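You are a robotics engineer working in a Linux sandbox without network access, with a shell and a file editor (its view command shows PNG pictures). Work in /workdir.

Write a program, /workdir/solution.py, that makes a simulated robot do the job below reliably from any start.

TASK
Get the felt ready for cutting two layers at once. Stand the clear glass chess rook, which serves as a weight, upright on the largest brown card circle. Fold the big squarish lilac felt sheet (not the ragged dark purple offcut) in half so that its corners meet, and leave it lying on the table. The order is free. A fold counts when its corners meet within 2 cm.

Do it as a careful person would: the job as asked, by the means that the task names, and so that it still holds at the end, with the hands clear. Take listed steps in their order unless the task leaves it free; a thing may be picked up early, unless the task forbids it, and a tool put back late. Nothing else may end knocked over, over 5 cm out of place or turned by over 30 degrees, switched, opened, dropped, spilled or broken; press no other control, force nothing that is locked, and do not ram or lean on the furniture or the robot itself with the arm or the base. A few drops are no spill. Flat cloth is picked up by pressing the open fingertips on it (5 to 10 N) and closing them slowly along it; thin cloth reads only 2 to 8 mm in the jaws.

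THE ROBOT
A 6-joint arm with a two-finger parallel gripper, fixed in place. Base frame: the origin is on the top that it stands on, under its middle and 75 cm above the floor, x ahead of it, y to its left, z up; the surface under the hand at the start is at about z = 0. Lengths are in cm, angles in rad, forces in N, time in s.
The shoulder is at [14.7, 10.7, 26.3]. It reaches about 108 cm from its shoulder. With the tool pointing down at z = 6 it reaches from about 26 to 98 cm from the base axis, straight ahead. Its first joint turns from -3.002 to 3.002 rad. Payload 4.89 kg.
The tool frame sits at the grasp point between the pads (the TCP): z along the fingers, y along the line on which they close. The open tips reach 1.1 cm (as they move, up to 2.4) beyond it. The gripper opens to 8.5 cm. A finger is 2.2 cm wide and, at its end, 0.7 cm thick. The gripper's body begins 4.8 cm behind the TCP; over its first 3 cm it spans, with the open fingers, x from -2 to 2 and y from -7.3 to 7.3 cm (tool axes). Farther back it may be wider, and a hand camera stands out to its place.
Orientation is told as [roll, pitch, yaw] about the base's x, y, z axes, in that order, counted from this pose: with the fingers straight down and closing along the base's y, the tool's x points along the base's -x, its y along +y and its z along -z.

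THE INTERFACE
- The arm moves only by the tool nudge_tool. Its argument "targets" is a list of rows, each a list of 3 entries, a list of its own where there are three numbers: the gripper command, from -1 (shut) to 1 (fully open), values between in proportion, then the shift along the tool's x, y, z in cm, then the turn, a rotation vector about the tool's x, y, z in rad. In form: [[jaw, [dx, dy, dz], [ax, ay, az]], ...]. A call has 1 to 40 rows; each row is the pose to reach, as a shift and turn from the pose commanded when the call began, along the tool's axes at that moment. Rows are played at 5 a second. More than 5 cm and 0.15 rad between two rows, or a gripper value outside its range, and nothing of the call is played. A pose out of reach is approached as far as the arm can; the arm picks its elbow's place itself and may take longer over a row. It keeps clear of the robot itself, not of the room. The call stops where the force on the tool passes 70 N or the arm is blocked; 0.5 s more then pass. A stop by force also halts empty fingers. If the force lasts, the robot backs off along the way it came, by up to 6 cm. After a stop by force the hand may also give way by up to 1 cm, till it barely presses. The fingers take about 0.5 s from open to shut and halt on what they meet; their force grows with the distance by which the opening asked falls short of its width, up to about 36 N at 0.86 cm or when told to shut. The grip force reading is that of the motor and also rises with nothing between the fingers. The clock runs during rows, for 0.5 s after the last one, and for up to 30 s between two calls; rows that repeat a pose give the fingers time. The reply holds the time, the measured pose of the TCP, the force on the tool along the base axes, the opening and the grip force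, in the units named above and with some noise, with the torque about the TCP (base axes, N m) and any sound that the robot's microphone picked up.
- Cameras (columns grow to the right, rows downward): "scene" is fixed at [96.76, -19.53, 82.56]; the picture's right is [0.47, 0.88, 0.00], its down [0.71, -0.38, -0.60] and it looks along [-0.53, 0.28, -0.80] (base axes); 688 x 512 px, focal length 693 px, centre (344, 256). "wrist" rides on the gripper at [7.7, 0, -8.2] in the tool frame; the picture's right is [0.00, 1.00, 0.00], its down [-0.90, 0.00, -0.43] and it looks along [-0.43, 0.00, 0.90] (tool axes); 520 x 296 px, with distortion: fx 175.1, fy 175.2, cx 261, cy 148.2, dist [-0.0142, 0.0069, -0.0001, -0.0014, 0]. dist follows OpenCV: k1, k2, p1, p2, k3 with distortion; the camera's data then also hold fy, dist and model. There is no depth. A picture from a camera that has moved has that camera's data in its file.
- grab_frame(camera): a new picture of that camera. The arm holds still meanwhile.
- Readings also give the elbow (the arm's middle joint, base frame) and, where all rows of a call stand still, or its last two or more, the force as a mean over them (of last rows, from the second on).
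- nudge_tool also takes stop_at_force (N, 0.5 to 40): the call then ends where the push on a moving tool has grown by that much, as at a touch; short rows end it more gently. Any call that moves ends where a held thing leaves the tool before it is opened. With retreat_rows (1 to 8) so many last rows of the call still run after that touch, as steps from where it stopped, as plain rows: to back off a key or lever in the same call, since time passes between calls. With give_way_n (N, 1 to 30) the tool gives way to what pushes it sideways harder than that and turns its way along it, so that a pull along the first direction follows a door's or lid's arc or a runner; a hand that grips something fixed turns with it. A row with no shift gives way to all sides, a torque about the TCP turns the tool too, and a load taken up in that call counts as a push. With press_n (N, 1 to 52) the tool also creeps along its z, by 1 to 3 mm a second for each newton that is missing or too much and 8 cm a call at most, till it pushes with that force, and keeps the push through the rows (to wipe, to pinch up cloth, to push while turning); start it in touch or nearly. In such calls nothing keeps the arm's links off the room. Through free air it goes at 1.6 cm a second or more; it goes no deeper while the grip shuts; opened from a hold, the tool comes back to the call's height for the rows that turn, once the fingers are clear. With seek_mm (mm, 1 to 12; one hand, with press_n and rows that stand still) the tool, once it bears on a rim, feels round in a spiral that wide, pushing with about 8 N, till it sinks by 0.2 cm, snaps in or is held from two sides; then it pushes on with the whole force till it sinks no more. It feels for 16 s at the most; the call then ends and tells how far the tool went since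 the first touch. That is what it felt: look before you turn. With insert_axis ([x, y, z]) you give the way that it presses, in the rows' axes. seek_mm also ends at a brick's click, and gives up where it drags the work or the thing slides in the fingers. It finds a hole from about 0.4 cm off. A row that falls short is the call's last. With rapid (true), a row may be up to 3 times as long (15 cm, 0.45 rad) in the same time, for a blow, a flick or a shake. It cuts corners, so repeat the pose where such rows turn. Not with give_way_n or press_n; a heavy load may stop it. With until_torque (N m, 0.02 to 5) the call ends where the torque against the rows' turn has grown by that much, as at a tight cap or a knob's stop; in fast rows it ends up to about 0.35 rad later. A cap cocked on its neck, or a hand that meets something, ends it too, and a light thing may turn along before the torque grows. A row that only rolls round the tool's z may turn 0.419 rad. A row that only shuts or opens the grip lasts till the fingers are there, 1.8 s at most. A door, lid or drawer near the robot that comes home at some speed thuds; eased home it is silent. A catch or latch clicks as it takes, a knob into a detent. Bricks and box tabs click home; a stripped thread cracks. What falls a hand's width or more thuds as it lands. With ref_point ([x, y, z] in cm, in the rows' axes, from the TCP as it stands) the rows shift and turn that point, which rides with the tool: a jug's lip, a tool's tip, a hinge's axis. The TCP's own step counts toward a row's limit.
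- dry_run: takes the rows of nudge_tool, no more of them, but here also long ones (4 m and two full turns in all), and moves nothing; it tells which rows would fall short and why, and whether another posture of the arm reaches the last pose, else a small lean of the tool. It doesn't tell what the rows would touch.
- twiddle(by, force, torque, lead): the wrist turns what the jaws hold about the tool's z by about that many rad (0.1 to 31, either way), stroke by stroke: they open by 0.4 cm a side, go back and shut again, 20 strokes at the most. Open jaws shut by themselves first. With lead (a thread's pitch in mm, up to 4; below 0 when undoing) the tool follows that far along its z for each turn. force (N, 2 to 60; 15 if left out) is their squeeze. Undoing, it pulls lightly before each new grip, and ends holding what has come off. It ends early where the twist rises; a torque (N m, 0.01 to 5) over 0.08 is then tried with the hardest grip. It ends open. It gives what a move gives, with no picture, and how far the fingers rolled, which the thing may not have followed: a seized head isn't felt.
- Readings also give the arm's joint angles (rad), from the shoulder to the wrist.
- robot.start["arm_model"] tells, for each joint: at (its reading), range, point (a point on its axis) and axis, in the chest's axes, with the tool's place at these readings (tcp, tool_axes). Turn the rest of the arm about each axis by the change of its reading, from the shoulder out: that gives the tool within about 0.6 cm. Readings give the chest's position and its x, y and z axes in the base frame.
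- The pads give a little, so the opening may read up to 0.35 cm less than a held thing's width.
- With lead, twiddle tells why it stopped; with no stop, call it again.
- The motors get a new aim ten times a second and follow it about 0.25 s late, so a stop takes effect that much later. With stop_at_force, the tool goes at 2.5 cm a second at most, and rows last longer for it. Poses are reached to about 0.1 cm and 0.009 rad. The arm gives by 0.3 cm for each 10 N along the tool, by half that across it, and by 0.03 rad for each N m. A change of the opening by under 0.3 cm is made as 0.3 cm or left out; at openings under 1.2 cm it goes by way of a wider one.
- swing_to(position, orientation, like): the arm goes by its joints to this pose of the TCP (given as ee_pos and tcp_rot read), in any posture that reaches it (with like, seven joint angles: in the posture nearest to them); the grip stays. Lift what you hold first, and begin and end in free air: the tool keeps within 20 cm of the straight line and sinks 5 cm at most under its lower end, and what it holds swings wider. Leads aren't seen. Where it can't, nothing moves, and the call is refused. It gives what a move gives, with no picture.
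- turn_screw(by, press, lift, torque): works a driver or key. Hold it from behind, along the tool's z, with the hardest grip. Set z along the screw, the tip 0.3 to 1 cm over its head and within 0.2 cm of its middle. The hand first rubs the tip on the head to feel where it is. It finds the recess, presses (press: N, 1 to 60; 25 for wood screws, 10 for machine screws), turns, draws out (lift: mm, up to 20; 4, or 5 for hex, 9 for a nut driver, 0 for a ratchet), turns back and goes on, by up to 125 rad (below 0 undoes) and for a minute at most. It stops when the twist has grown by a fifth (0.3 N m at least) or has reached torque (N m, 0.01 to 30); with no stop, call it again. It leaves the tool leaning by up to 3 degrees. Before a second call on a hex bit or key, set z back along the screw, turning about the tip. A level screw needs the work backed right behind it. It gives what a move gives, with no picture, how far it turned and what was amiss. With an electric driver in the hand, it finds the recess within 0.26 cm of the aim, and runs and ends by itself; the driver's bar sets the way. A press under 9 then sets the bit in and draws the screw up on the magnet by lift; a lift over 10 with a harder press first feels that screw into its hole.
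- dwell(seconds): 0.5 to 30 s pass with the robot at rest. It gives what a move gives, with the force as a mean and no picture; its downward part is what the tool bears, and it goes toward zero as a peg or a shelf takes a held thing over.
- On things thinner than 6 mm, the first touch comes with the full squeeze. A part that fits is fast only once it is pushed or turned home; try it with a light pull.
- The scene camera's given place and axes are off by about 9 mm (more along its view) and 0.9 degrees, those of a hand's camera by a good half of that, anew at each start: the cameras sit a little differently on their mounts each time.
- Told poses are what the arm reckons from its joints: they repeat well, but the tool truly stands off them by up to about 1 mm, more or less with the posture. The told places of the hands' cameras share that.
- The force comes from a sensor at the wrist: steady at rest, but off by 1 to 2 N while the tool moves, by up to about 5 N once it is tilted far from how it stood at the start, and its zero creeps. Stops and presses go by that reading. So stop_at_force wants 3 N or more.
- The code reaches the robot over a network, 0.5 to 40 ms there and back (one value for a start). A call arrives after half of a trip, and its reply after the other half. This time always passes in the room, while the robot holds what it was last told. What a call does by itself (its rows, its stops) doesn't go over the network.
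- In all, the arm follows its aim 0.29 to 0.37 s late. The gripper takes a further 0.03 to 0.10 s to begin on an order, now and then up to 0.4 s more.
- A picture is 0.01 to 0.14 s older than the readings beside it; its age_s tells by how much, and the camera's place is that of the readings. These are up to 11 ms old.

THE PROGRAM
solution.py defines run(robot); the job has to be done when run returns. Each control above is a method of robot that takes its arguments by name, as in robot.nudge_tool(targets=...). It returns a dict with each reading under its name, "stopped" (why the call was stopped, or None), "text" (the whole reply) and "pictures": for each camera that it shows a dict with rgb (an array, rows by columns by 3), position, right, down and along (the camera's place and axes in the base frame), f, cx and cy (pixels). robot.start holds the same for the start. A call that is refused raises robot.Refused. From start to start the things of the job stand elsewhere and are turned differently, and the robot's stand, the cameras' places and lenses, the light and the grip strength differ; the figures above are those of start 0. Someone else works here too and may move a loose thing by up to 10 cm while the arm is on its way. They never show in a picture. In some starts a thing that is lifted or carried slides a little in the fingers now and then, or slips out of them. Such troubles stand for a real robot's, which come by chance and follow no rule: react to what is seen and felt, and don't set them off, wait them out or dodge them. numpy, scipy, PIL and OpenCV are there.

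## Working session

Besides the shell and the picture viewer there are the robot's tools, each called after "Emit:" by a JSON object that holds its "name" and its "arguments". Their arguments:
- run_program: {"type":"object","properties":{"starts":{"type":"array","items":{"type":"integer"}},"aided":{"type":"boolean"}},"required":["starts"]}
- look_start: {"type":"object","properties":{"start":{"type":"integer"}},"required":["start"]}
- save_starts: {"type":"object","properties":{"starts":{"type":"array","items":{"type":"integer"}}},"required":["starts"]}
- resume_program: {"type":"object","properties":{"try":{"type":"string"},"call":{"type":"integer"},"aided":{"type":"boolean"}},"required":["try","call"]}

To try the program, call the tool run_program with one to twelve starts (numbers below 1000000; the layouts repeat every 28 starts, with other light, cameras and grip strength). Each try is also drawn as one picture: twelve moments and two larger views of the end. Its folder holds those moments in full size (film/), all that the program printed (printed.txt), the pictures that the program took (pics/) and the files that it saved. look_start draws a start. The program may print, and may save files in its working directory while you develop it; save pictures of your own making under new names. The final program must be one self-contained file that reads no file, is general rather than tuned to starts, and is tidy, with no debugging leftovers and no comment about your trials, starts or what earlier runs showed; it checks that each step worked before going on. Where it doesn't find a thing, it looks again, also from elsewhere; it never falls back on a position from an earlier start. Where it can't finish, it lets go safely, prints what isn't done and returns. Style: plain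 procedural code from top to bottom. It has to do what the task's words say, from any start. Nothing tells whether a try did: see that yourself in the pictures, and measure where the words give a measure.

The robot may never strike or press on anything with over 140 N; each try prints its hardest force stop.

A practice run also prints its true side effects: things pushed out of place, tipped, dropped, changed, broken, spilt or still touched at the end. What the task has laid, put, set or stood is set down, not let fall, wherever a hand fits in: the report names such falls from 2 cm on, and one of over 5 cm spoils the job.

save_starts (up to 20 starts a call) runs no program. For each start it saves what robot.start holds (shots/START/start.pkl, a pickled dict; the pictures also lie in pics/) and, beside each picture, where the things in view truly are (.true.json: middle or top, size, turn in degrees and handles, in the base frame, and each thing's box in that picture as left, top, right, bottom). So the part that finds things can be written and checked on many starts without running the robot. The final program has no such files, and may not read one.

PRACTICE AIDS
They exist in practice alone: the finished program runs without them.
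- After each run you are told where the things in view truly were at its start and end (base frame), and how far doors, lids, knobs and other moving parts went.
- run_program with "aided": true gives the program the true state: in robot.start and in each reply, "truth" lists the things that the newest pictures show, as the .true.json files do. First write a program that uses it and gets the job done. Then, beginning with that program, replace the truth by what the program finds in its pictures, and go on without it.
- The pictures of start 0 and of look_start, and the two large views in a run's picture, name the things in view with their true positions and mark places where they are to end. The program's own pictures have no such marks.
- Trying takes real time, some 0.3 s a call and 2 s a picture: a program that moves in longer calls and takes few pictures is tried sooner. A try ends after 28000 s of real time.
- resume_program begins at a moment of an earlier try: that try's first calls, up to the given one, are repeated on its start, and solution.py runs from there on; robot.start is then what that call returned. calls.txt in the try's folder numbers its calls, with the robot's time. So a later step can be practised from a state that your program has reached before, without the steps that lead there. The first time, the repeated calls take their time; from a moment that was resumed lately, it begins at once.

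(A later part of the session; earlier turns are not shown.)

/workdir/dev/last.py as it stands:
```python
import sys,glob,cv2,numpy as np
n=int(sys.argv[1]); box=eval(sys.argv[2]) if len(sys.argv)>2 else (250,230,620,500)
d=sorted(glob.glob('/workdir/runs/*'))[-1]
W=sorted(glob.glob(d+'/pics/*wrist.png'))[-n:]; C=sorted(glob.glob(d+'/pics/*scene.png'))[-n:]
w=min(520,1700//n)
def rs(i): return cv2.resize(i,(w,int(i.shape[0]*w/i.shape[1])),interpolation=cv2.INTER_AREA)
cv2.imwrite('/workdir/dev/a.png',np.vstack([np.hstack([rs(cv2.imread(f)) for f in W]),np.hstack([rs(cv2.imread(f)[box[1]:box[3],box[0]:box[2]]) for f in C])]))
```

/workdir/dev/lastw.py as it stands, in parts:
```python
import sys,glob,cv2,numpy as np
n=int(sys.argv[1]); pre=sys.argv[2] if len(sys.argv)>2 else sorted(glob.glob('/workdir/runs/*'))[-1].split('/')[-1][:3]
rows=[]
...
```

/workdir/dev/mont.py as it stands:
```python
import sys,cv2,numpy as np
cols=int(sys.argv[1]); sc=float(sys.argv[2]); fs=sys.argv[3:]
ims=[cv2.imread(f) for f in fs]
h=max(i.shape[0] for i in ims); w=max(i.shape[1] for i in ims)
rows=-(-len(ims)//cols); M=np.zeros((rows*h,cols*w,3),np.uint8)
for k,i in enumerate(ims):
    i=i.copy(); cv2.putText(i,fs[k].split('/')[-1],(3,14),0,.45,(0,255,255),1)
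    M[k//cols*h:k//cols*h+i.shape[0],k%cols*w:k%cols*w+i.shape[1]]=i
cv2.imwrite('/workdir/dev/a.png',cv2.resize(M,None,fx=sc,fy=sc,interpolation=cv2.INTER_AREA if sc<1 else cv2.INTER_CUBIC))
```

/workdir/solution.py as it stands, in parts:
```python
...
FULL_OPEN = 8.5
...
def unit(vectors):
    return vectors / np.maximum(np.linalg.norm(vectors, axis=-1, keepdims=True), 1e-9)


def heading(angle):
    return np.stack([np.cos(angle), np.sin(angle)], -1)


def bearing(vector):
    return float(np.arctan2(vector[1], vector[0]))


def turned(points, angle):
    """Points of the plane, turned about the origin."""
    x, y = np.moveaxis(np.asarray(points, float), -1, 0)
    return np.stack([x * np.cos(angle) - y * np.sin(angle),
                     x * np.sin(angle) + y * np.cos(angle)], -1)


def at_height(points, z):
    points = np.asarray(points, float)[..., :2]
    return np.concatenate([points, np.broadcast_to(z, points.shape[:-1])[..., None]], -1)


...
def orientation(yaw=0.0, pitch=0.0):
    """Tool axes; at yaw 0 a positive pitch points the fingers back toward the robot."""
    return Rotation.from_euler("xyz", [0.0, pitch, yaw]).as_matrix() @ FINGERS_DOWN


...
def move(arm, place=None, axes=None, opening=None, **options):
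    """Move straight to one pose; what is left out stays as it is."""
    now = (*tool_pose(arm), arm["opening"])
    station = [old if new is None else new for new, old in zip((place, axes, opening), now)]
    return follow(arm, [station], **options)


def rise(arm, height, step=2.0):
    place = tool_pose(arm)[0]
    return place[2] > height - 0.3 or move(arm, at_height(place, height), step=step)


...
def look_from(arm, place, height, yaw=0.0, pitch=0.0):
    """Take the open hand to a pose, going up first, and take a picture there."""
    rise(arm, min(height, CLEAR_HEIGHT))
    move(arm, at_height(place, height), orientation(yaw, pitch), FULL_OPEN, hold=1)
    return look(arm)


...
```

```bash
cd /workdir && d=runs/017_start27; sed -n 55,100p $d/calls.txt | tr '\n' ';'; ls $d/pics | sed -n 60,90p | tr '\n' ' '; python dev/last.py 8
```

```text
55 98.0 s nudge_tool;56 98.1 s grab_frame;57 99.0 s nudge_tool;58 101.9 s nudge_tool;59 102.0 s grab_frame;60 103.7 s nudge_tool;61 103.8 s grab_frame;62 105.3 s nudge_tool;63 106.5 s nudge_tool;64 108.4 s nudge_tool;65 109.9 s nudge_tool;66 119.4 s nudge_tool;67 125.7 s nudge_tool;68 127.3 s nudge_tool;69 128.6 s nudge_tool;70 129.7 s nudge_tool;71 131.7 s nudge_tool;72 131.8 s grab_frame;73 133.9 s nudge_tool;74 133.9 s grab_frame;75 136.2 s nudge_tool;76 136.2 s grab_frame;77 137.9 s nudge_tool;78 138.0 s grab_frame;79 141.1 s nudge_tool;80 143.0 s nudge_tool;81 145.2 s nudge_tool;82 147.1 s nudge_tool;83 148.8 s nudge_tool;84 148.8 s grab_frame;85 151.1 s nudge_tool;86 151.1 s grab_frame;87 152.8 s nudge_tool;88 152.9 s grab_frame;89 156.2 s nudge_tool;90 158.1 s nudge_tool;91 159.8 s nudge_tool;92 161.6 s nudge_tool;93 163.1 s nudge_tool;94 163.1 s grab_frame;95 165.4 s nudge_tool;96 165.5 s grab_frame;97 167.2 s nudge_tool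;98 167.2 s grab_frame;99 170.9 s nudge_tool;100 172.8 s nudge_tool;107_wrist.png 109_wrist.json 109_wrist.png 116_wrist.json 116_wrist.png 119_wrist.json 119_wrist.png 121_wrist.json 121_wrist.png 128_wrist.json 128_wrist.png 130_wrist.json 130_wrist.png 132_wrist.json 132_wrist.png 139_wrist.json 139_wrist.png 142_wrist.json 142_wrist.png 144_wrist.json 144_wrist.png 151_wrist.json 151_wrist.png 153_wrist.json 153_wrist.png 155_wrist.json 155_wrist.png 162_wrist.json 162_wrist.png 164_wrist.json 164_wrist.png Traceback (most recent call last):
  File "/workdir/dev/last.py", line 7, in <module>
    cv2.imwrite('/workdir/dev/a.png',np.vstack([np.hstack([rs(cv2.imread(f)) for f in W]),np.hstack([rs(cv2.imread(f)[box[1]:box[3],box[0]:box[2]]) for f in C])]))
                                     ~~~~~~~~~^^^^^^^^^^^^^^^^^^^^^^^^^^^^^^^^^^^^^^^^^^^^^^^^^^^^^^^^^^^^^^^^^^^^^^^^^^^^^^^^^^^^^^^^^^^^^^^^^^^^^^^^^^^^^^^^^^^^
    return _nx.concatenate(arrs, 0, dtype=dtype, casting=casting)
           ~~~~~~~~~~~~~~~^^^^^^^^^^^^^^^^^^^^^^^^^^^^^^^^^^^^^^^
ValueError: all the input array dimensions except for the concatenation axis must match exactly, but along dimension 1, the array at index 0 has size 1696 and the array at index 1 has size 212
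```

View /workdir/runs/017_start27/film.png

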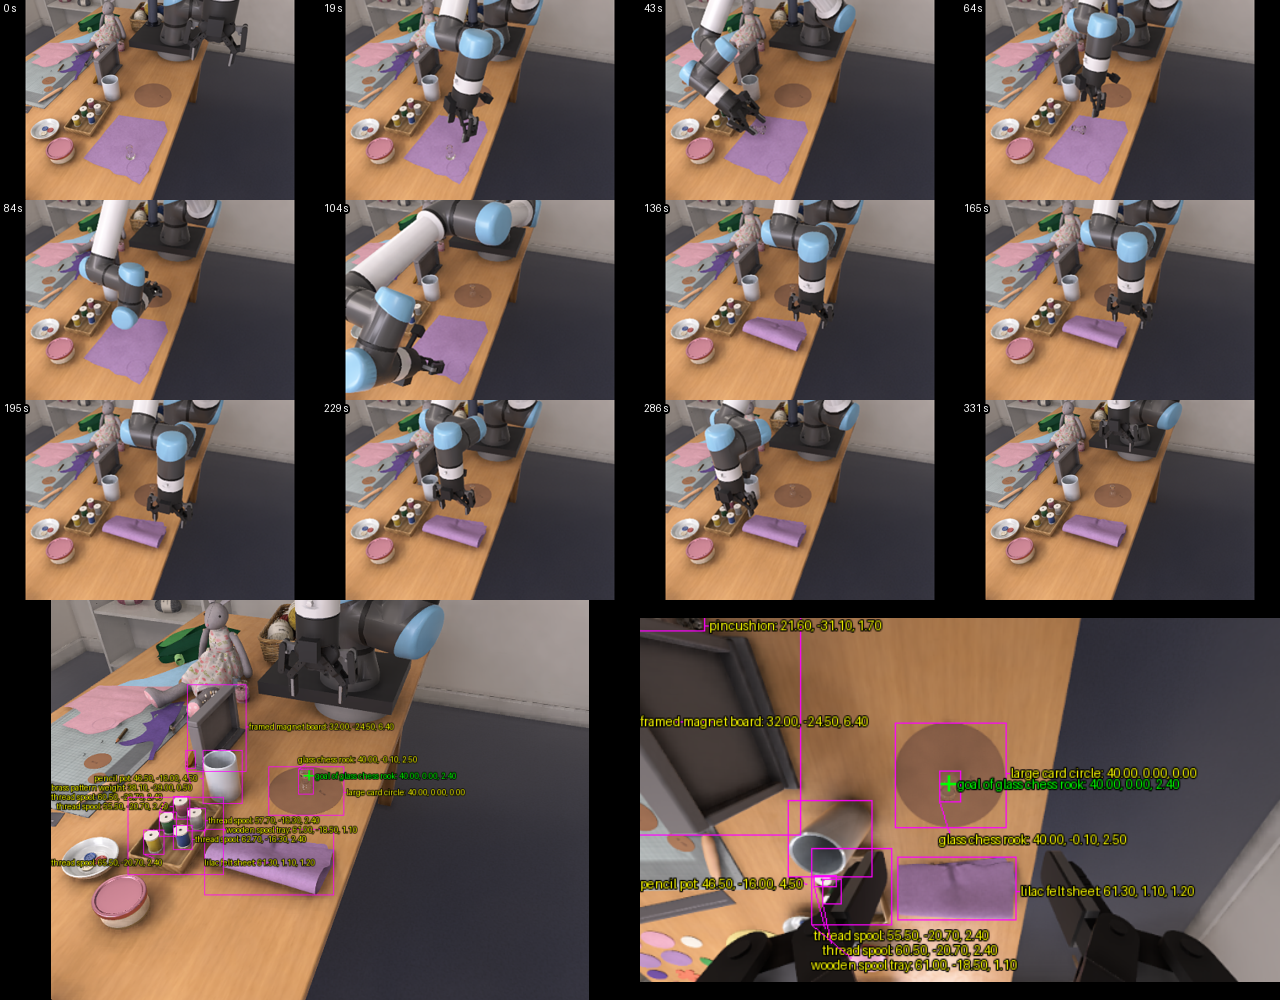

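```bash
cd /workdir && cat dev/e9.py | head -80; cat dev/st.py | head -40
```

```text
DATA=[]
def views(robot,tag,poses):
    pics=[]
    for p,R in poses:
        go(robot,p,R,8.5); pics.append(snap(robot,'wrist'))
    pics.append(snap(robot,'scene'))
    DATA.append((tag,pics,dict(S['truth']))); pickle.dump(DATA,open('data.pkl','wb'))
def fold(robot,depth=1.0,W=3.0,pre=0.7,tilt=0.45,H=10,zend=3.0,over=0.0,F=7,at=6,h=1.0):
    A,B,C,D = corners(); m=(A+B+C+D)/4
    views(robot,'flat',[(m+[0,1,15],ori(1.57,0.1)),(m+[8,0,20],ori(0,0.3)),(m+[0,-1,15],ori(-1.57,0.1))])
    m0,n0,e0,y0=frame(B,C); m1,n1,e1,y1=frame(A,D)
    u=(m0-m1)/np.linalg.norm(m0-m1); yaw=np.arctan2(u[1],u[0]); ya=y1
    def T(tip,pitch,yw):
        R=ori(yw,pitch)
        return np.array(tip)-R[:,2]*2.4,R
    g=m0-u*(depth+1.1*np.cos(pre))+[0,0,1.1*np.sin(pre)]
    p,R=T(g,pre,yaw)
    go(robot,p+[0,0,7],R,W)
    go(robot,p+[0,0,0.6],R)
    go(robot,p+[0,0,-1],R,step=0.2,stop_at_force=3)
    ax=list(R.T@[0,0,-1])
    go(robot,n=4,press_n=F,insert_axis=ax)
    go(robot,w=0,n=10,hold=5,press_n=F,insert_axis=ax,tag='close')
    end=m1-u*over
    def path(a):
        s=(1-np.cos(a))/2
        p,R=T(g+(end-g)*s+[0,0,H*np.sin(a)+zend*s],pre-(pre+tilt)*min(1,a/1.6),yaw+2*(y1-ya)*max(0,a-2)/1.14*0.5); return p,R,0
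    r=play(robot,[path(a) for a in np.linspace(0.1,2.0,18)])
    snap(robot,'wrist');rel(robot,'mid')
    if r['stopped']: show('lost'); return
    A,B,C,D = corners(); m1,n1,e1,y1=frame(A,D); e_old=end; e_new=m1-u*over
    L=[]
    for a in np.linspace(2.1,np.pi,12):
        end=e_old+(e_new-e_old)*(a-2)/1.14; L.append(path(a))
    play(robot,L,'arc')
    snap(robot,'wrist');rel(robot,'down')
    go(robot,w=W,n=5)
    p,R=pose()
    go(robot,p+[0,0,4],R,step=1)
    for k in range(5):
        m,n,e=rel(robot,'END')
        A,B,C,D = corners(); yaw=np.arctan2(n[1],n[0])-0.14; u=np.array([np.cos(yaw),np.sin(yaw),0]); v=np.array([-u[1],u[0],0])
        if k in (0,1,3): views(robot,'fold',[(m+u*6+v*16+[0,0,8.5],ori(yaw)),(m+u*6+[0,0,8.5],ori(yaw)),(m+u*8-v*14+[0,0,10],ori(yaw))])
        if k==4: break
        da,db=np.meshgrid(np.arange(-6,6,.05),np.arange(-4,4,.05))
        c=m+u*12
        def moved(P):
            r=P-c; t=-db/12
            return np.stack([(r@u)-t*(r@v)+da,(r@v)+t*(r@u)],-1)
        cost=np.maximum(*[np.linalg.norm(moved(P)-[(Q-c)@u,(Q-c)@v],axis=-1) for P,Q in((B,A),(C,D))])
        i=cost.argmin(); da=da.flat[i]; db=db.flat[i]; print('   want da %.2f db %.2f best %.2f'%(da,db,cost.min()))
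        db=db+np.clip(db,-.35,.35); da=np.clip(da+np.clip(da,-.2,.2),-3,3)
        p=(B+C)/2+u*at; p[2]=0; q=p+u*da+v*db*(12-at)/12; rot=-db/12; tip=1.55; W=7.5
        go(robot,p+[0,0,7],ori(yaw),W)
        L=line(*pose(),W,p+[0,0,h+tip],ori(yaw),W,step=1)
        L+=[L[-1]]+line(L[-1][0],L[-1][1],W,q+[0,0,h+tip],ori(yaw+rot),W,step=0.3,turn=0.03)
        L+=[L[-1]]+line(L[-1][0],L[-1][1],W,q+[0,0,7],ori(yaw+rot),W,step=1)
        play(robot,L)
def stroke(robot,fr,at,h,dn,de,rot=0,W=7.5,tag=''):
    m,n,e=fr; yaw=np.arctan2(n[1],n[0]); p=m+n*at; tip=1.55
    go(robot,p+[0,0,7],ori(yaw),W)
    L=line(*pose(),W,p+[0,0,h+tip],ori(yaw),W,step=1)
    q=p+n*dn+e*de
    L+=[L[-1]]+line(L[-1][0],L[-1][1],W,q+[0,0,h+tip],ori(yaw+rot),W,step=0.3,turn=0.03)
    L+=[L[-1]]+line(L[-1][0],L[-1][1],W,q+[0,0,7],ori(yaw+rot),W,step=1)
    play(robot,L)
    return rel(robot,'at %.1f h %.1f dn %.1f de %.1f rot %.2f'%(at,h,dn,de,rot))
```

```bash
cd /workdir && grep -n "def corners" -A10 dev/lib0.py; grep -n "truth" dev/lib0.py; grep -n "def rel" -A12 dev/lib0.py dev/e*.py | head -30
```

```text
41:def corners(): return np.array(S['truth']['lilac felt sheet']['own_corners'])
42-def report(tag=''):
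43-    c = corners(); t = S['truth']['lilac felt sheet']
44-    print(tag, 'corners', c.tolist(), 'AB %.2f CD %.2f BC %.2f AD %.2f' % tuple(np.linalg.norm(c[i] - c[j]) for i, j in ((0, 1), (2, 3), (1, 2), (0, 3))), 'top', t['top_z'], 'open', t['lies_open'])
45-def rel(robot,tag=''):
46-    snap(robot,'scene')
47-    A,B,C,D=corners(); e=D-A; e[2]=0; e/=np.linalg.norm(e); n=np.array([e[1],-e[0],0]); t=S['truth']['lilac felt sheet']
48-    print('%s: B-A n %.2f e %.2f z %.1f | C-D n %.2f e %.2f z %.1f | d %.2f %.2f | mid %.2f %.2f ang %.1f top %.1f'%(tag,(B-A)@n,(B-A)@e,(B-A)[2],(C-D)@n,(C-D)@e,(C-D)[2],np.linalg.norm(B-A),np.linalg.norm(C-D),*((A+D)/2)[:2],np.degrees(np.arctan2(n[1],n[0])),t['top_z']))
49-    m=(A+D)/2; m[2]=0
50-    return m,n,e
51-def frame(P,Q):
34:    S['r'] = robot.start; S['w'] = robot.start['opening'] if robot.start['grip_force']<15 else 0; S['truth'] = {}; S['n'] = 0
37:    for t in r.get('truth') or []: S['truth'][t['name']] = t
41:def corners(): return np.array(S['truth']['lilac felt sheet']['own_corners'])
43:    c = corners(); t = S['truth']['lilac felt sheet']
47:    A,B,C,D=corners(); e=D-A; e[2]=0; e/=np.linalg.norm(e); n=np.array([e[1],-e[0],0]); t=S['truth']['lilac felt sheet']
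56:    A,B,C,D=corners(); m,n,e,a=frame(B,C); t=S['truth']['lilac felt sheet']
dev/lib0.py:45:def rel(robot,tag=''):
dev/lib0.py-46-    snap(robot,'scene')
dev/lib0.py-47-    A,B,C,D=corners(); e=D-A; e[2]=0; e/=np.linalg.norm(e); n=np.array([e[1],-e[0],0]); t=S['truth']['lilac felt sheet']
dev/lib0.py-48-    print('%s: B-A n %.2f e %.2f z %.1f | C-D n %.2f e %.2f z %.1f | d %.2f %.2f | mid %.2f %.2f ang %.1f top %.1f'%(tag,(B-A)@n,(B-A)@e,(B-A)[2],(C-D)@n,(C-D)@e,(C-D)[2],np.linalg.norm(B-A),np.linalg.norm(C-D),*((A+D)/2)[:2],np.degrees(np.arctan2(n[1],n[0])),t['top_z']))
dev/lib0.py-49-    m=(A+D)/2; m[2]=0
dev/lib0.py-50-    return m,n,e
dev/lib0.py-51-def frame(P,Q):
dev/lib0.py-52-    e=(Q-P); e[2]=0; e/=np.linalg.norm(e); n=np.array([e[1],-e[0],0]); m=(P+Q)/2; m[2]=0
dev/lib0.py-53-    return m,n,e,np.arctan2(n[1],n[0])
dev/lib0.py:54:def rel2(robot,tag=''):
dev/lib0.py-55-    snap(robot,'scene')
dev/lib0.py-56-    A,B,C,D=corners(); m,n,e,a=frame(B,C); t=S['truth']['lilac felt sheet']
dev/lib0.py-57-    print('%s: A-B n %.2f e %.2f z %.1f | D-C n %.2f e %.2f z %.1f | d %.2f %.2f | mid %.2f %.2f ang %.1f top %.1f AD %.1f'%(tag,(A-B)@n,(A-B)@e,(A-B)[2],(D-C)@n,(D-C)@e,(D-C)[2],np.linalg.norm(B-A),np.linalg.norm(C-D),*m[:2],np.degrees(a),t['top_z'],np.linalg.norm(A-D)))
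dev/lib0.py-58-    return m,n,e
```

```bash
cd /workdir && cat > dev/x1.py <<'E'

np.set_printoptions(precision=2,suppress=True,linewidth=200)
def tc(arm,tag):
    r=arm['robot'].grab_frame(camera='scene'); t=[t for t in r['truth'] if t['name']=='lilac felt sheet'][0]
    A,B,C,D=np.array(t['own_corners']); e=unit((D-A)*[1,1,0]); n=np.array([e[1],-e[0],0])
    print('%s: BA %.2f %.2f z%.1f | CD %.2f %.2f z%.1f | d %.2f %.2f | mid %.2f %.2f ang %.1f top %.1f F %s z %.2f'%(tag,(B-A)@n,(B-A)@e,(B-A)[2],(C-D)@n,(C-D)@e,(C-D)[2],np.linalg.norm(B-A),np.linalg.norm(C-D),*((A+D)/2)[:2],np.degrees(bearing(n)),t['top_z'],arm['reading']['wrist_force'],arm['reading']['ee_pos'][2]))
    return A,B,C,D,n
def xstroke(arm,z,shift,at=6,W=7.5,verbose=True,L=12):
    A,B,C,D,n=tc(arm,'pre') if 'c' not in arm else arm['c']
    yaw=bearing(n)-0.14; edge=(B+C)[:2]/2; begin=edge+heading(yaw)*at; shift=np.array(shift,float)
    move(arm,at_height(begin,8.0),orientation(yaw),W)
    move(arm,at_height(begin,z),step=1.0)
    if verbose: tc(arm,' down')
    move(arm,at_height(begin+turned(shift*[1,(L-at)/L],yaw),z),orientation(yaw-shift[1]/L),step=0.3)
    if verbose: tc(arm,' moved')
    rise(arm,8.5,step=1.0)
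    arm['c']=tc(arm,'z%.1f at%.0f %s'%(z,at,shift))
def run(robot):
    arm = {"robot": robot, "reading": robot.start, "opening": FULL_OPEN, "mount": np.zeros(6)}
    exp(arm)
E
(cat src/p*.py dev/x1.py; cat <<'E'
def exp(arm):
    for z in (2.5,2.25,2.0): xstroke(arm,z,[-0.8,-1.5])
E
) > solution.py
```

```text
(no output)
```

Emit:
{"name": "resume_program", "arguments": {"try": "017_start27", "call": 88, "aided": true}}

```text
start 27: the program ran to its end; ended at 173 s after 22 calls; force stops 0; side effects: none; picture: runs/018_start27/film.png
truly, at the start (base frame, cm): glass chess rook middle [72.2, 3.7, 2.6], turned -15.0 degrees; large card circle middle [40.0, 0.0, 0.0], its own corners [[34.3, -5.7, 0.0], [45.7, -5.7, 0.0], [45.7, 5.7, 0.0], [34.3, 5.7, 0.0]], 100% lying open; lilac felt sheet middle [67.1, 1.0, 0.1], its own corners [[56.0, -8.5, 0.1], [77.6, -10.7, 0.2], [80.3, 10.1, 0.1], [53.8, 9.5, 0.1]], 100% lying open; craft table top [41.0, -30.8, 0.0], turned 0.0 degrees
truly, at the end (base frame, cm): glass chess rook middle [40.0, -0.1, 2.5], turned 169.0 degrees; large card circle middle [40.0, 0.0, 0.0], its own corners [[34.3, -5.7, 0.0], [45.7, -5.7, 0.0], [45.7, 5.7, 0.0], [34.3, 5.7, 0.0]], 100% lying open; lilac felt sheet middle [61.6, 0.8, 1.1], its own corners [[56.7, -9.0, 0.1], [56.5, -10.1, 0.1], [55.7, 10.5, 0.2], [54.4, 9.0, 0.1]], 51% lying open; craft table top [41.0, -30.8, 0.0], turned 0.0 degrees; thread spool middle [62.7, -16.3, 2.4], turned 0.0 degrees; thread spool middle [57.7, -16.3, 2.4], turned 0.0 degrees; wooden spool tray middle [61.0, -18.5, 1.1], turned 2.0 degrees; thread spool middle [60.5, -20.7, 2.4], turned 0.0 degrees; thread spool middle [65.5, -20.7, 2.4], turned 0.0 degrees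; pencil pot middle [46.5, -16.0, 4.5], turned 0.0 degrees; thread spool middle [55.5, -20.7, 2.4], turned 0.0 degrees; button tin lid middle [78.5, -18.0, 3.6], turned 0.0 degrees; button tin middle [78.5, -18.0, 1.9], turned 0.0 degrees; button middle [71.3, -28.3, 0.9], turned 30.0 degrees; button dish middle [72.0, -29.5, 1.2], turned 0.0 degrees; button middle [73.4, -29.5, 0.9], turned 0.0 degrees
pre: BA -0.76 -0.39 z0.0 | CD 2.08 1.82 z0.1 | d 0.86 2.77 | mid 55.60 0.20 ang 8.2 top 3.7 F [0.0, 0.2, 0.1] z 8.49
 down: BA -1.16 -0.34 z0.1 | CD 1.69 1.88 z0.2 | d 1.21 2.53 | mid 55.60 0.20 ang 8.2 top 2.8 F [0.4, -0.2, 0.0] z 2.52
 moved: BA -1.18 -0.55 z0.1 | CD 1.22 1.66 z0.2 | d 1.31 2.07 | mid 55.55 0.00 ang 7.3 top 3.7 F [-0.1, -0.3, 0.6] z 2.53
z2.5 at6 [-0.8 -1.5]: BA -0.70 -0.72 z0.0 | CD 1.42 1.63 z0.1 | d 1.00 2.17 | mid 55.55 0.00 ang 7.3 top 3.6 F [-0.3, 0.2, -0.3] z 8.44
 down: BA -1.00 -0.67 z0.1 | CD 1.33 1.64 z0.2 | d 1.21 2.12 | mid 55.60 0.00 ang 7.6 top 2.9 F [-0.2, -0.3, 0.5] z 2.26
 moved: BA -0.89 -0.69 z0.1 | CD 1.22 1.66 z0.2 | d 1.14 2.07 | mid 55.55 0.00 ang 7.3 top 3.6 F [-0.3, -0.3, -0.1] z 2.29
z2.2 at6 [-0.8 -1.5]: BA -0.52 -0.84 z0.0 | CD 1.51 1.51 z0.1 | d 0.98 2.14 | mid 55.60 0.00 ang 7.6 top 3.6 F [-0.1, 0.5, -0.1] z 8.48
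 down: BA -0.71 -0.82 z0.1 | CD 1.31 1.55 z0.1 | d 1.09 2.03 | mid 55.55 0.00 ang 7.3 top 2.7 F [-0.1, 0.0, 0.0] z 2.00
 moved: BA -0.72 -0.92 z0.1 | CD 1.19 1.46 z0.2 | d 1.17 1.90 | mid 55.55 0.00 ang 7.3 top 3.4 F [-0.2, 0.1, 0.5] z 2.03
z2.0 at6 [-0.8 -1.5]: BA -0.34 -1.07 z0.0 | CD 1.48 1.32 z0.1 | d 1.12 1.99 | mid 55.55 0.00 ang 7.3 top 3.4 F [-0.2, 0.2, 0.0] z 8.48
```

```bash
cd /workdir && cat > dev/sc.py <<'E'
import sys,glob,cv2,numpy as np
cols=int(sys.argv[1]); box=eval(sys.argv[2]); sl=eval(sys.argv[3]) if len(sys.argv)>3 else slice(None)
d=sorted(glob.glob('/workdir/runs/*'))[-1]
C=sorted(glob.glob(d+'/pics/*scene.png'))[sl]
w=1500//cols
ims=[]
for f in C:
    i=cv2.imread(f)[box[1]:box[3],box[0]:box[2]]; i=cv2.resize(i,(w,int(i.shape[0]*w/i.shape[1])),interpolation=cv2.INTER_CUBIC); cv2.putText(i,f.split('/')[-1],(3,14),0,.5,(0,255,255),1); ims.append(i)
while len(ims)%cols: ims.append(ims[0]*0)
cv2.imwrite('/workdir/dev/a.png',np.vstack([np.hstack(ims[k:k+cols]) for k in range(0,len(ims),cols)]))
E
ls runs/018_start27/pics/*scene.png; python dev/sc.py 3 "(180,250,390,410)" "slice(-9,None)"
```

```text
runs/018_start27/pics/111_scene.png
runs/018_start27/pics/114_scene.png
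runs/018_start27/pics/116_scene.png
runs/018_start27/pics/118_scene.png
runs/018_start27/pics/121_scene.png
runs/018_start27/pics/123_scene.png
runs/018_start27/pics/125_scene.png
runs/018_start27/pics/128_scene.png
runs/018_start27/pics/130_scene.png
runs/018_start27/pics/132_scene.png
```

View /workdir/dev/a.png

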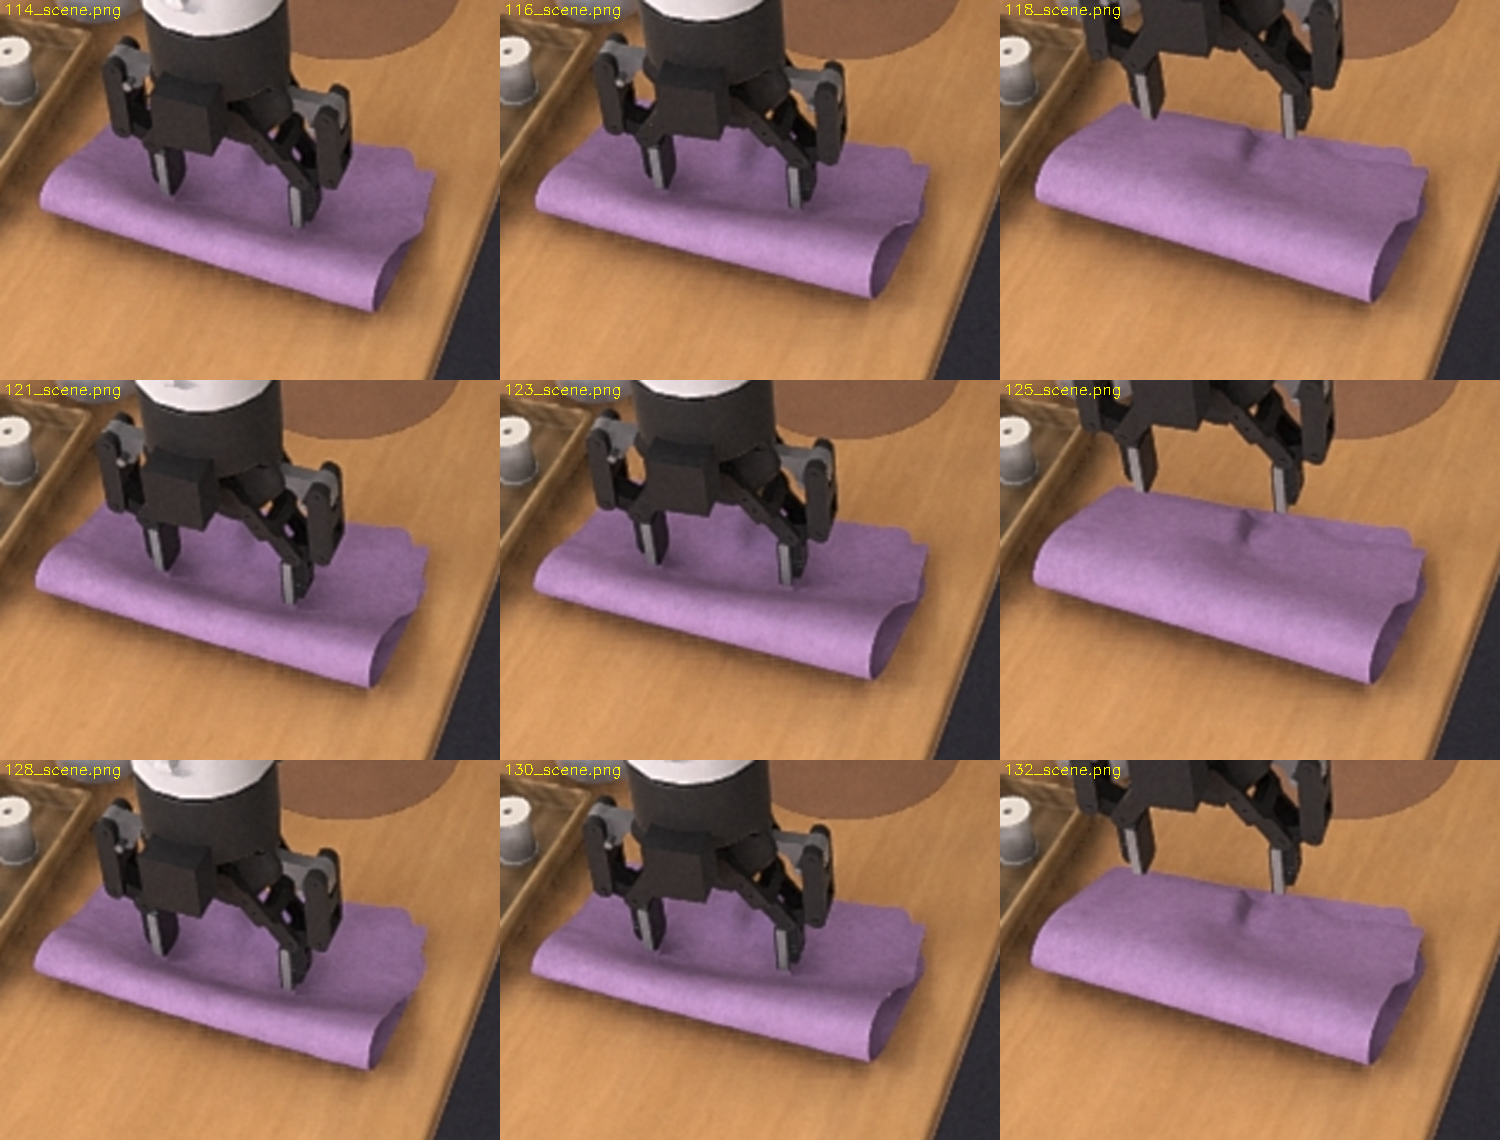

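```bash
cd /workdir && ls runs | tr '\n' ' '; echo; for f in runs/01[0-7]*/printed.txt; do echo -n "$(dirname $f | cut -d/ -f2): "; tr '\n' ' ' < $f | grep -oE "(q[01]\.[0-9]+ \[[^]]*\]|st \[[^]]*\])" | sed -E 's/q[01]\.[0-9]+ //' | tr '\n' ' ' | cut -c1-330; echo; done | grep -v ": $" | grep .
```

```text
003_start6 004_start6 005_start6 006_start3 006_start4 006_start6 006_start8 007_start8 008_start8 009_start4 009_start5 009_start6 009_start8 010_start4 010_start5 010_start6 010_start8 011_start4 011_start5 011_start6 011_start8 013_start0 013_start1 013_start10 013_start2 013_start7 013_start9 014_start11 014_start12 014_start13 014_start14 014_start15 014_start16 014_start17 014_start18 015_start19 015_start20 015_start21 016_start22 016_start23 016_start24 016_start25 017_start24 017_start26 017_start27 018_start27 
015_start19: [0.95 3.99] st [-0.2  -1.95] [1.97 0.8 ] st [0.55 0.65] [1.47 1.81] st [ 0.12 -0.55] [1.7 1.3] st [ 0.52 -0.  ] [1.75 1.22] st [0.5 0.2] [1.63 1.5 ] 
015_start20: [0.39 3.64] st [-0.7 -1.4] [2.02 0.95] st [0.55 0.55] [1.6  1.84] st [ 0.25 -0.55] [1.84 1.23] st [0.55 0.2 ] [1.62 1.58] 
015_start21: [0.67 2.98] st [-0.55 -1.05] [1.63 1.41] st [-0. -0.] [1.62 1.36] st [-0. -0.] [1.67 1.26] st [0.2 0.1] [1.53 1.48] 
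016_start22: [0.64 2.9 ] st [-0.5  -1.05] [1.89 0.99] st [0.75 0.4 ] [1.82 1.62] st [ 1.22 -0.6 ] [1.8 1. ] st [1.25 0.3 ] [1.67 1.31] 
016_start23: [2.07 3.22] st [-1.55 -0.4 ] [2.13 0.51] st [0.5 0.9] [1.49 1.92] st [-0.75 -0.3 ] [1.54 1.72] st [-0.7  -0.25] [1.56 1.63] 
016_start25: [1.17 2.95] st [-1.  -0.8] [1.9  0.77] st [0.6  0.65] [1.37 1.79] st [-0.3  -0.55] [1.42 1.64] 
017_start24: [1.65 3.21] st [-1.25 -0.4 ] [1.75 0.99] st [0.3 0.3] [1.52 1.57] 
017_start26: [2.08 5.35] st [-2.6 -1. ] [1.38 3.86] st [-3.   -1.09] [2.39 0.91] st [1.2  0.65] [1.62 1.76] st [-0.9   0.13] [1.67 1.75] st [-1.32  0.16] [1.68 1.6 ] 
017_start27: [0.8  5.96] st [-1.95 -2.15] [0.9  2.81] st [-0.84 -1.57] [0.72 2.87] st [-1.48 -2.06] [0.69 2.93] st [-1.95 -2.45] [0.78 2.7 ] st [-2.21 -2.35] [0.94 2.54] st [-2.05 -2.35] [0.98 2.5 ] st [-2.05 -2.3 ] [1.01 2.43] st [-1.95 -2.3 ] [1.07 2.32] st [-1.85 -2.25] [1.02 2.34] st [-1.95 -2.25] [1.1  2.17] st [-1.85 -2.15] [1.15 2.06]
```

```bash
cd /workdir && head -c 1500 runs/014_start12/printed.txt; echo ....; for f in runs/01[134]*/printed.txt; do echo -n "$(dirname $f | cut -d/ -f2): "; grep -c -i "stroke" $f | tr '\n' ' '; tail -1 $f; done
```

```text
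{'name': 'glass chess rook', 'centre': [57.6, 1.0, 1.4], 'size': [2.9, 2.8, 4.9], 'yaw': 34.0, 'tilt': 96, 'foot_top_z': [-0.9, 3.6]}
....
011_start4: 0 END: B-A n -0.01 e -1.40 z 0.4 | C-D n 1.29 e 1.10 z 0.2 | d 1.46 1.71 | mid 55.90 0.75 ang 4.4 top 3.3
011_start5: 0 END: B-A n -0.64 e -1.24 z 0.6 | C-D n 0.95 e 1.30 z 0.3 | d 1.52 1.64 | mid 56.10 5.70 ang 6.3 top 3.8
011_start6: 0 END: B-A n -0.61 e -1.22 z 0.5 | C-D n 1.02 e 1.25 z 0.2 | d 1.45 1.62 | mid 50.40 4.85 ang 9.5 top 3.7
011_start8: 0 END: B-A n 0.02 e -1.61 z 0.5 | C-D n 1.02 e 0.99 z 0.1 | d 1.69 1.42 | mid 55.70 0.50 ang 6.3 top 3.8
013_start0: 0 fold3: B-A -1.6 -1.0 0.4 | C-D 0.1 1.3 0.2 | d 1.89 1.32 | mid 56.0 -0.1 ang 7.9 top 3.5
013_start1: 0 fold3: B-A -0.4 -1.3 0.4 | C-D 1.0 1.2 0.2 | d 1.37 1.54 | mid 55.6 0.6 ang 7.0 top 3.3
013_start10: 0 fold3: B-A -1.4 -0.6 0.5 | C-D 0.8 1.6 0.2 | d 1.61 1.81 | mid 55.7 0.1 ang 7.6 top 3.5
013_start2: 0 fold3: B-A -0.9 -0.9 0.9 | C-D 1.0 1.3 0.4 | d 1.57 1.66 | mid 55.8 0.2 ang 7.3 top 3.5
013_start7: 0 fold3: B-A -0.1 -1.5 0.6 | C-D 1.1 1.0 0.2 | d 1.62 1.44 | mid 50.8 0.0 ang 8.6 top 3.4
013_start9: 0 fold3: B-A -1.4 -0.0 0.5 | C-D 1.8 2.2 0.3 | d 1.50 2.85 | mid 56.0 0.4 ang 8.0 top 3.4
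014_start11: 0 {'name': 'glass chess rook', 'centre': [65.4, 4.3, 1.4], 'size': [2.9, 2.8, 4.9], 'yaw': 34.0, 'tilt': 96, 'foot_top_z': [-0.9, 3.6]}
014_start12: 0 {'name': 'glass chess rook', 'centre': [57.6, 1.0, 1.4], 'size': [2.9, 2.8, 4.9], 'yaw': 34.0, 'tilt': 96, 'foot_top_z': [-0.9, 3.6]}
014_start13: 0 {'name': 'glass chess rook', 'centre': [57.1, 2.2, 1.4], 'size': [2.9, 2.8, 4.9], 'yaw': 24.0, 'tilt': 96, 'foot_top_z': [-0.8, 3.5]}
014_start14: 0 {'name': 'glass chess rook', 'centre': [56.0, -1.0, 1.4], 'size': [2.9, 2.8, 4.9], 'yaw': -78.0, 'tilt': 96, 'foot_top_z': [-0.9, 3.7]}
014_start15: 0 {'name': 'glass chess rook', 'centre': [48.4, 0.2, 1.3], 'size': [2.9, 2.8, 4.9], 'yaw': 47.0, 'tilt': 96, 'foot_top_z': [-0.4, 3.0]}
014_start16: 0 {'name': 'glass chess rook', 'centre': [59.0, -0.5, 1.4], 'size': [2.9, 2.8, 4.9], 'yaw': 102.0, 'tilt': 96, 'foot_top_z': [-0.8, 3.5]}
014_start17: 0 {'name': 'glass chess rook', 'centre': [48.0, 0.8, 1.3], 'size': [2.9, 2.8, 4.9], 'yaw': -59.0, 'tilt': 94, 'foot_top_z': [-0.5, 3.2]}
014_start18: 0 {'name': 'glass chess rook', 'centre': [55.5, 4.2, 1.4], 'size': [2.9, 2.8, 4.9], 'yaw': 63.0, 'tilt': 96, 'foot_top_z': [-0.6, 3.4]}
```

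```bash
cd /workdir && (cat src/p*.py dev/x1.py; cat <<'E'
def exp(arm):
    xstroke(arm,2.5,[-0.8,-1.5],verbose=False)
    xstroke(arm,2.5,[-1.5,-1.5],verbose=False)
    xstroke(arm,2.2,[-0.6,-0.6],at=4)
    xstroke(arm,2.1,[-0.6,-0.6],at=3)
    xstroke(arm,2.1,[0.6,0.6],at=3)
    xstroke(arm,2.0,[-0.6,-0.6],at=2)
E
) > solution.py
```

```text
(no output)
```

Emit:
{"name": "resume_program", "arguments": {"try": "017_start27", "call": 88, "aided": true}}

```text
start 27: the program ran to its end; ended at 191 s after 39 calls; force stops 0; side effects: none; picture: runs/019_start27/film.png
truly, at the start (base frame, cm): glass chess rook middle [72.2, 3.7, 2.6], turned -15.0 degrees; large card circle middle [40.0, 0.0, 0.0], its own corners [[34.3, -5.7, 0.0], [45.7, -5.7, 0.0], [45.7, 5.7, 0.0], [34.3, 5.7, 0.0]], 100% lying open; lilac felt sheet middle [67.1, 1.0, 0.1], its own corners [[56.0, -8.5, 0.1], [77.6, -10.7, 0.2], [80.3, 10.1, 0.1], [53.8, 9.5, 0.1]], 100% lying open; craft table top [41.0, -30.8, 0.0], turned 0.0 degrees
truly, at the end (base frame, cm): glass chess rook middle [40.0, -0.1, 2.5], turned 169.0 degrees; large card circle middle [40.0, 0.0, 0.0], its own corners [[34.3, -5.7, 0.0], [45.7, -5.7, 0.0], [45.7, 5.7, 0.0], [34.3, 5.7, 0.0]], 100% lying open; lilac felt sheet middle [61.5, 1.0, 1.1], its own corners [[56.7, -9.0, 0.1], [56.0, -9.3, 0.1], [56.4, 11.3, 0.2], [54.3, 9.0, 0.1]], 51% lying open; craft table top [41.0, -30.8, 0.0], turned 0.0 degrees; thread spool middle [57.7, -16.3, 2.4], turned 0.0 degrees; thread spool middle [62.7, -16.3, 2.4], turned 0.0 degrees; pencil pot middle [46.5, -16.0, 4.5], turned 0.0 degrees; wooden spool tray middle [61.0, -18.5, 1.1], turned 2.0 degrees; thread spool middle [55.5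, -20.7, 2.4], turned 0.0 degrees; thread spool middle [60.5, -20.7, 2.4], turned 0.0 degrees; thread spool middle [65.5, -20.7, 2.4], turned 0.0 degrees; button tin lid middle [78.5, -18.0, 3.6], turned 0.0 degrees; button tin middle [78.5, -18.0, 1.9], turned 0.0 degrees; button middle [71.3, -28.3, 0.9], turned 30.0 degrees; button dish middle [72.0, -29.5, 1.2], turned 0.0 degrees; button middle [73.4, -29.5, 0.9], turned 0.0 degrees
pre: BA -0.76 -0.39 z0.0 | CD 2.08 1.82 z0.1 | d 0.86 2.77 | mid 55.60 0.20 ang 8.2 top 3.7 F [0.0, 0.2, 0.1] z 8.52
z2.5 at6 [-0.8 -1.5]: BA -0.80 -0.70 z0.0 | CD 1.63 1.60 z0.1 | d 1.06 2.28 | mid 55.50 0.00 ang 7.6 top 3.6 F [-0.6, -0.1, 0.0] z 8.45
z2.5 at6 [-1.5 -1.5]: BA -0.60 -0.73 z0.0 | CD 1.72 1.59 z0.1 | d 0.94 2.35 | mid 55.50 0.00 ang 7.6 top 3.6 F [0.0, 0.1, 0.2] z 8.48
 down: BA -0.80 -0.70 z0.2 | CD 1.53 1.61 z0.2 | d 1.08 2.23 | mid 55.50 0.00 ang 7.6 top 3.3 F [-0.4, 0.1, 0.7] z 2.13
 moved: BA -0.80 -0.70 z0.2 | CD 1.53 1.61 z0.3 | d 1.08 2.24 | mid 55.50 0.00 ang 7.6 top 3.7 F [-0.1, -0.1, 0.4] z 2.21
z2.2 at4 [-0.6 -0.6]: BA -0.60 -0.73 z0.0 | CD 1.72 1.59 z0.1 | d 0.94 2.35 | mid 55.50 0.00 ang 7.6 top 3.6 F [-0.3, 0.0, 0.1] z 8.54
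 down: BA -0.90 -0.69 z0.2 | CD 1.53 1.61 z0.2 | d 1.15 2.23 | mid 55.50 0.00 ang 7.6 top 3.5 F [-0.1, 0.1, 0.3] z 2.08
 moved: BA -1.00 -0.67 z0.2 | CD 1.22 1.55 z0.4 | d 1.22 2.01 | mid 55.50 0.00 ang 7.6 top 3.8 F [0.0, -0.2, 0.4] z 2.22
z2.1 at3 [-0.6 -0.6]: BA -0.70 -0.71 z0.0 | CD 1.53 1.61 z0.1 | d 1.00 2.22 | mid 55.50 0.00 ang 7.6 top 3.6 F [0.1, 0.2, -0.2] z 8.40
 down: BA -1.00 -0.67 z0.2 | CD 1.32 1.54 z0.2 | d 1.22 2.03 | mid 55.50 0.00 ang 7.6 top 3.6 F [-0.4, -0.4, 0.4] z 2.06
 moved: BA -0.82 -0.10 z0.2 | CD 2.59 2.09 z0.2 | d 0.85 3.33 | mid 55.55 0.00 ang 7.3 top 3.3 F [-0.2, -0.2, 0.2] z 2.14
z2.1 at3 [0.6 0.6]: BA -0.62 -0.12 z0.0 | CD 2.80 2.05 z0.1 | d 0.63 3.47 | mid 55.50 0.00 ang 7.6 top 3.5 F [-0.2, 0.0, -0.2] z 8.53
 down: BA -0.91 0.02 z0.2 | CD 2.50 2.09 z0.3 | d 0.93 3.27 | mid 55.50 0.00 ang 7.6 top 3.4 F [-0.4, -0.3, 0.3] z 1.95
 moved: BA -1.03 -0.17 z0.2 | CD 2.19 2.03 z0.3 | d 1.06 3.00 | mid 55.50 0.00 ang 7.6 top 3.6 F [0.0, -0.3, 0.6] z 2.00
z2.0 at2 [-0.6 -0.6]: BA -0.73 -0.20 z0.0 | CD 2.39 2.00 z0.1 | d 0.76 3.12 | mid 55.50 0.00 ang 7.6 top 3.5 F [-0.3, 0.2, 0.0] z 8.52
```

```bash
cd /workdir && (cat src/p*.py dev/x1.py; cat <<'E'
def exp(arm):
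    xstroke(arm,2.5,[-0.8,-1.5],verbose=False)
    xstroke(arm,2.5,[-1.5,-1.5],verbose=False)
    m=np.array([55.5,0])
    look_from(arm,m+[0,0],5.5,2.8); look_from(arm,m+[0,7],5.5,2.8);look_from(arm,m+[0,-7],5.5,2.8);look_from(arm,m+[0,0],8.5,1.4); look_from(arm,m+[0,0],8.5,0.0)
    xstroke(arm,2.5,[-1.0,0],at=7.5)
    xstroke(arm,2.5,[-1.0,-1],at=7.5)
    xstroke(arm,2.5,[1.5,-1],at=6)
    xstroke(arm,2.5,[-2.5,0],at=7)
E
) > solution.py
```

```text
(no output)
```

Emit:
{"name": "resume_program", "arguments": {"try": "017_start27", "call": 88, "aided": true}}

```text
start 27: the program ran to its end; ended at 208 s after 50 calls; force stops 0; side effects: none; picture: runs/020_start27/film.png
truly, at the start (base frame, cm): glass chess rook middle [72.2, 3.7, 2.6], turned -15.0 degrees; large card circle middle [40.0, 0.0, 0.0], its own corners [[34.3, -5.7, 0.0], [45.7, -5.7, 0.0], [45.7, 5.7, 0.0], [34.3, 5.7, 0.0]], 100% lying open; lilac felt sheet middle [67.1, 1.0, 0.1], its own corners [[56.0, -8.5, 0.1], [77.6, -10.7, 0.2], [80.3, 10.1, 0.1], [53.8, 9.5, 0.1]], 100% lying open; craft table top [41.0, -30.8, 0.0], turned 0.0 degrees
truly, at the end (base frame, cm): glass chess rook middle [40.0, -0.1, 2.5], turned 169.0 degrees; large card circle middle [40.0, 0.0, 0.0], its own corners [[34.3, -5.7, 0.0], [45.7, -5.7, 0.0], [45.7, 5.7, 0.0], [34.3, 5.7, 0.0]], 100% lying open; lilac felt sheet middle [61.0, 0.7, 1.0], its own corners [[56.8, -8.9, 0.1], [56.0, -10.9, 0.5], [53.6, 9.7, 0.2], [54.4, 9.1, 0.1]], 52% lying open; craft table top [41.0, -30.8, 0.0], turned 0.0 degrees; thread spool middle [62.7, -16.3, 2.4], turned 0.0 degrees; thread spool middle [57.7, -16.3, 2.4], turned 0.0 degrees; wooden spool tray middle [61.0, -18.5, 1.1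], turned 2.0 degrees; thread spool middle [60.5, -20.7, 2.4], turned 0.0 degrees; thread spool middle [65.5, -20.7, 2.4], turned 0.0 degrees; pencil pot middle [46.5, -16.0, 4.5], turned 0.0 degrees; thread spool middle [55.5, -20.7, 2.4], turned 0.0 degrees; button tin lid middle [78.5, -18.0, 3.6], turned 0.0 degrees; button tin middle [78.5, -18.0, 1.9], turned 0.0 degrees; button middle [71.3, -28.3, 0.9], turned 30.0 degrees; button dish middle [72.0, -29.5, 1.2], turned 0.0 degrees; button middle [73.4, -29.5, 0.9], turned 0.0 degrees
pre: BA -0.76 -0.39 z0.0 | CD 2.08 1.82 z0.1 | d 0.86 2.77 | mid 55.60 0.20 ang 8.2 top 3.7 F [0.0, 0.2, 0.1] z 8.52
z2.5 at6 [-0.8 -1.5]: BA -0.73 -0.91 z0.0 | CD 1.00 1.38 z0.1 | d 1.17 1.70 | mid 55.55 0.10 ang 7.9 top 3.7 F [-0.2, 0.3, -0.2] z 8.42
z2.5 at6 [-1.5 -1.5]: BA -0.55 -1.03 z0.0 | CD 1.10 1.36 z0.1 | d 1.17 1.75 | mid 55.55 0.10 ang 7.9 top 3.7 F [0.2, -0.5, -0.1] z 8.50
 down: BA -1.14 -0.95 z0.3 | CD 0.72 1.52 z0.2 | d 1.52 1.69 | mid 55.55 0.10 ang 7.9 top 2.8 F [-0.1, -0.1, 0.8] z 2.48
 moved: BA -1.82 -0.76 z0.1 | CD 0.13 1.70 z0.2 | d 1.97 1.71 | mid 55.55 0.10 ang 7.9 top 2.9 F [0.3, -0.1, 0.2] z 2.56
z2.5 at8 [-1.  0.]: BA -1.71 -0.67 z0.4 | CD 0.45 1.76 z0.2 | d 1.88 1.82 | mid 55.55 0.10 ang 7.9 top 3.5 F [-0.1, -0.7, -0.3] z 8.46
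 down: BA -1.61 -0.69 z0.2 | CD 0.43 1.66 z0.2 | d 1.76 1.72 | mid 55.55 0.10 ang 7.9 top 2.8 F [-0.2, 0.1, -0.1] z 2.43
 moved: BA -1.72 -0.77 z0.1 | CD 0.12 1.60 z0.2 | d 1.89 1.62 | mid 55.55 0.10 ang 7.9 top 3.2 F [0.7, 0.3, 0.3] z 2.47
z2.5 at8 [-1. -1.]: BA -1.62 -0.78 z0.3 | CD 0.22 1.58 z0.3 | d 1.83 1.63 | mid 55.55 0.10 ang 7.9 top 3.5 F [0.3, -0.4, 0.2] z 8.50
 down: BA -1.62 -0.78 z0.1 | CD 0.32 1.57 z0.2 | d 1.81 1.62 | mid 55.55 0.10 ang 7.9 top 3.0 F [-0.4, 0.0, 0.1] z 2.54
 moved: BA 0.23 -1.95 z0.4 | CD 0.68 0.51 z0.2 | d 2.00 0.87 | mid 55.65 0.10 ang 7.9 top 3.0 F [-0.5, 0.4, 0.1] z 2.51
z2.5 at6 [ 1.5 -1. ]: BA 0.63 -2.01 z0.0 | CD 0.87 0.48 z0.1 | d 2.10 1.00 | mid 55.65 0.10 ang 7.9 top 3.2 F [-0.4, 0.3, 0.5] z 8.48
 down: BA 0.23 -2.05 z0.3 | CD 0.57 0.53 z0.2 | d 2.08 0.81 | mid 55.60 0.10 ang 7.6 top 2.9 F [-0.5, 0.3, 0.8] z 2.48
 moved: BA -1.16 -1.86 z0.2 | CD -0.93 0.63 z0.1 | d 2.20 1.12 | mid 55.60 0.10 ang 7.6 top 3.2 F [0.0, 0.2, 0.7] z 2.52
z2.5 at7 [-2.5  0. ]: BA -1.06 -1.88 z0.4 | CD -0.71 0.70 z0.1 | d 2.19 1.00 | mid 55.60 0.10 ang 7.6 top 3.5 F [-0.4, -0.1, 0.1] z 8.53
```

```bash
cd /workdir && d=$(ls -d runs/* | tail -1); python dev/mont.py 2 1.4 $(ls $d/pics/*wrist.png | tail -5 | head -4)
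```

```text
(no output)
```

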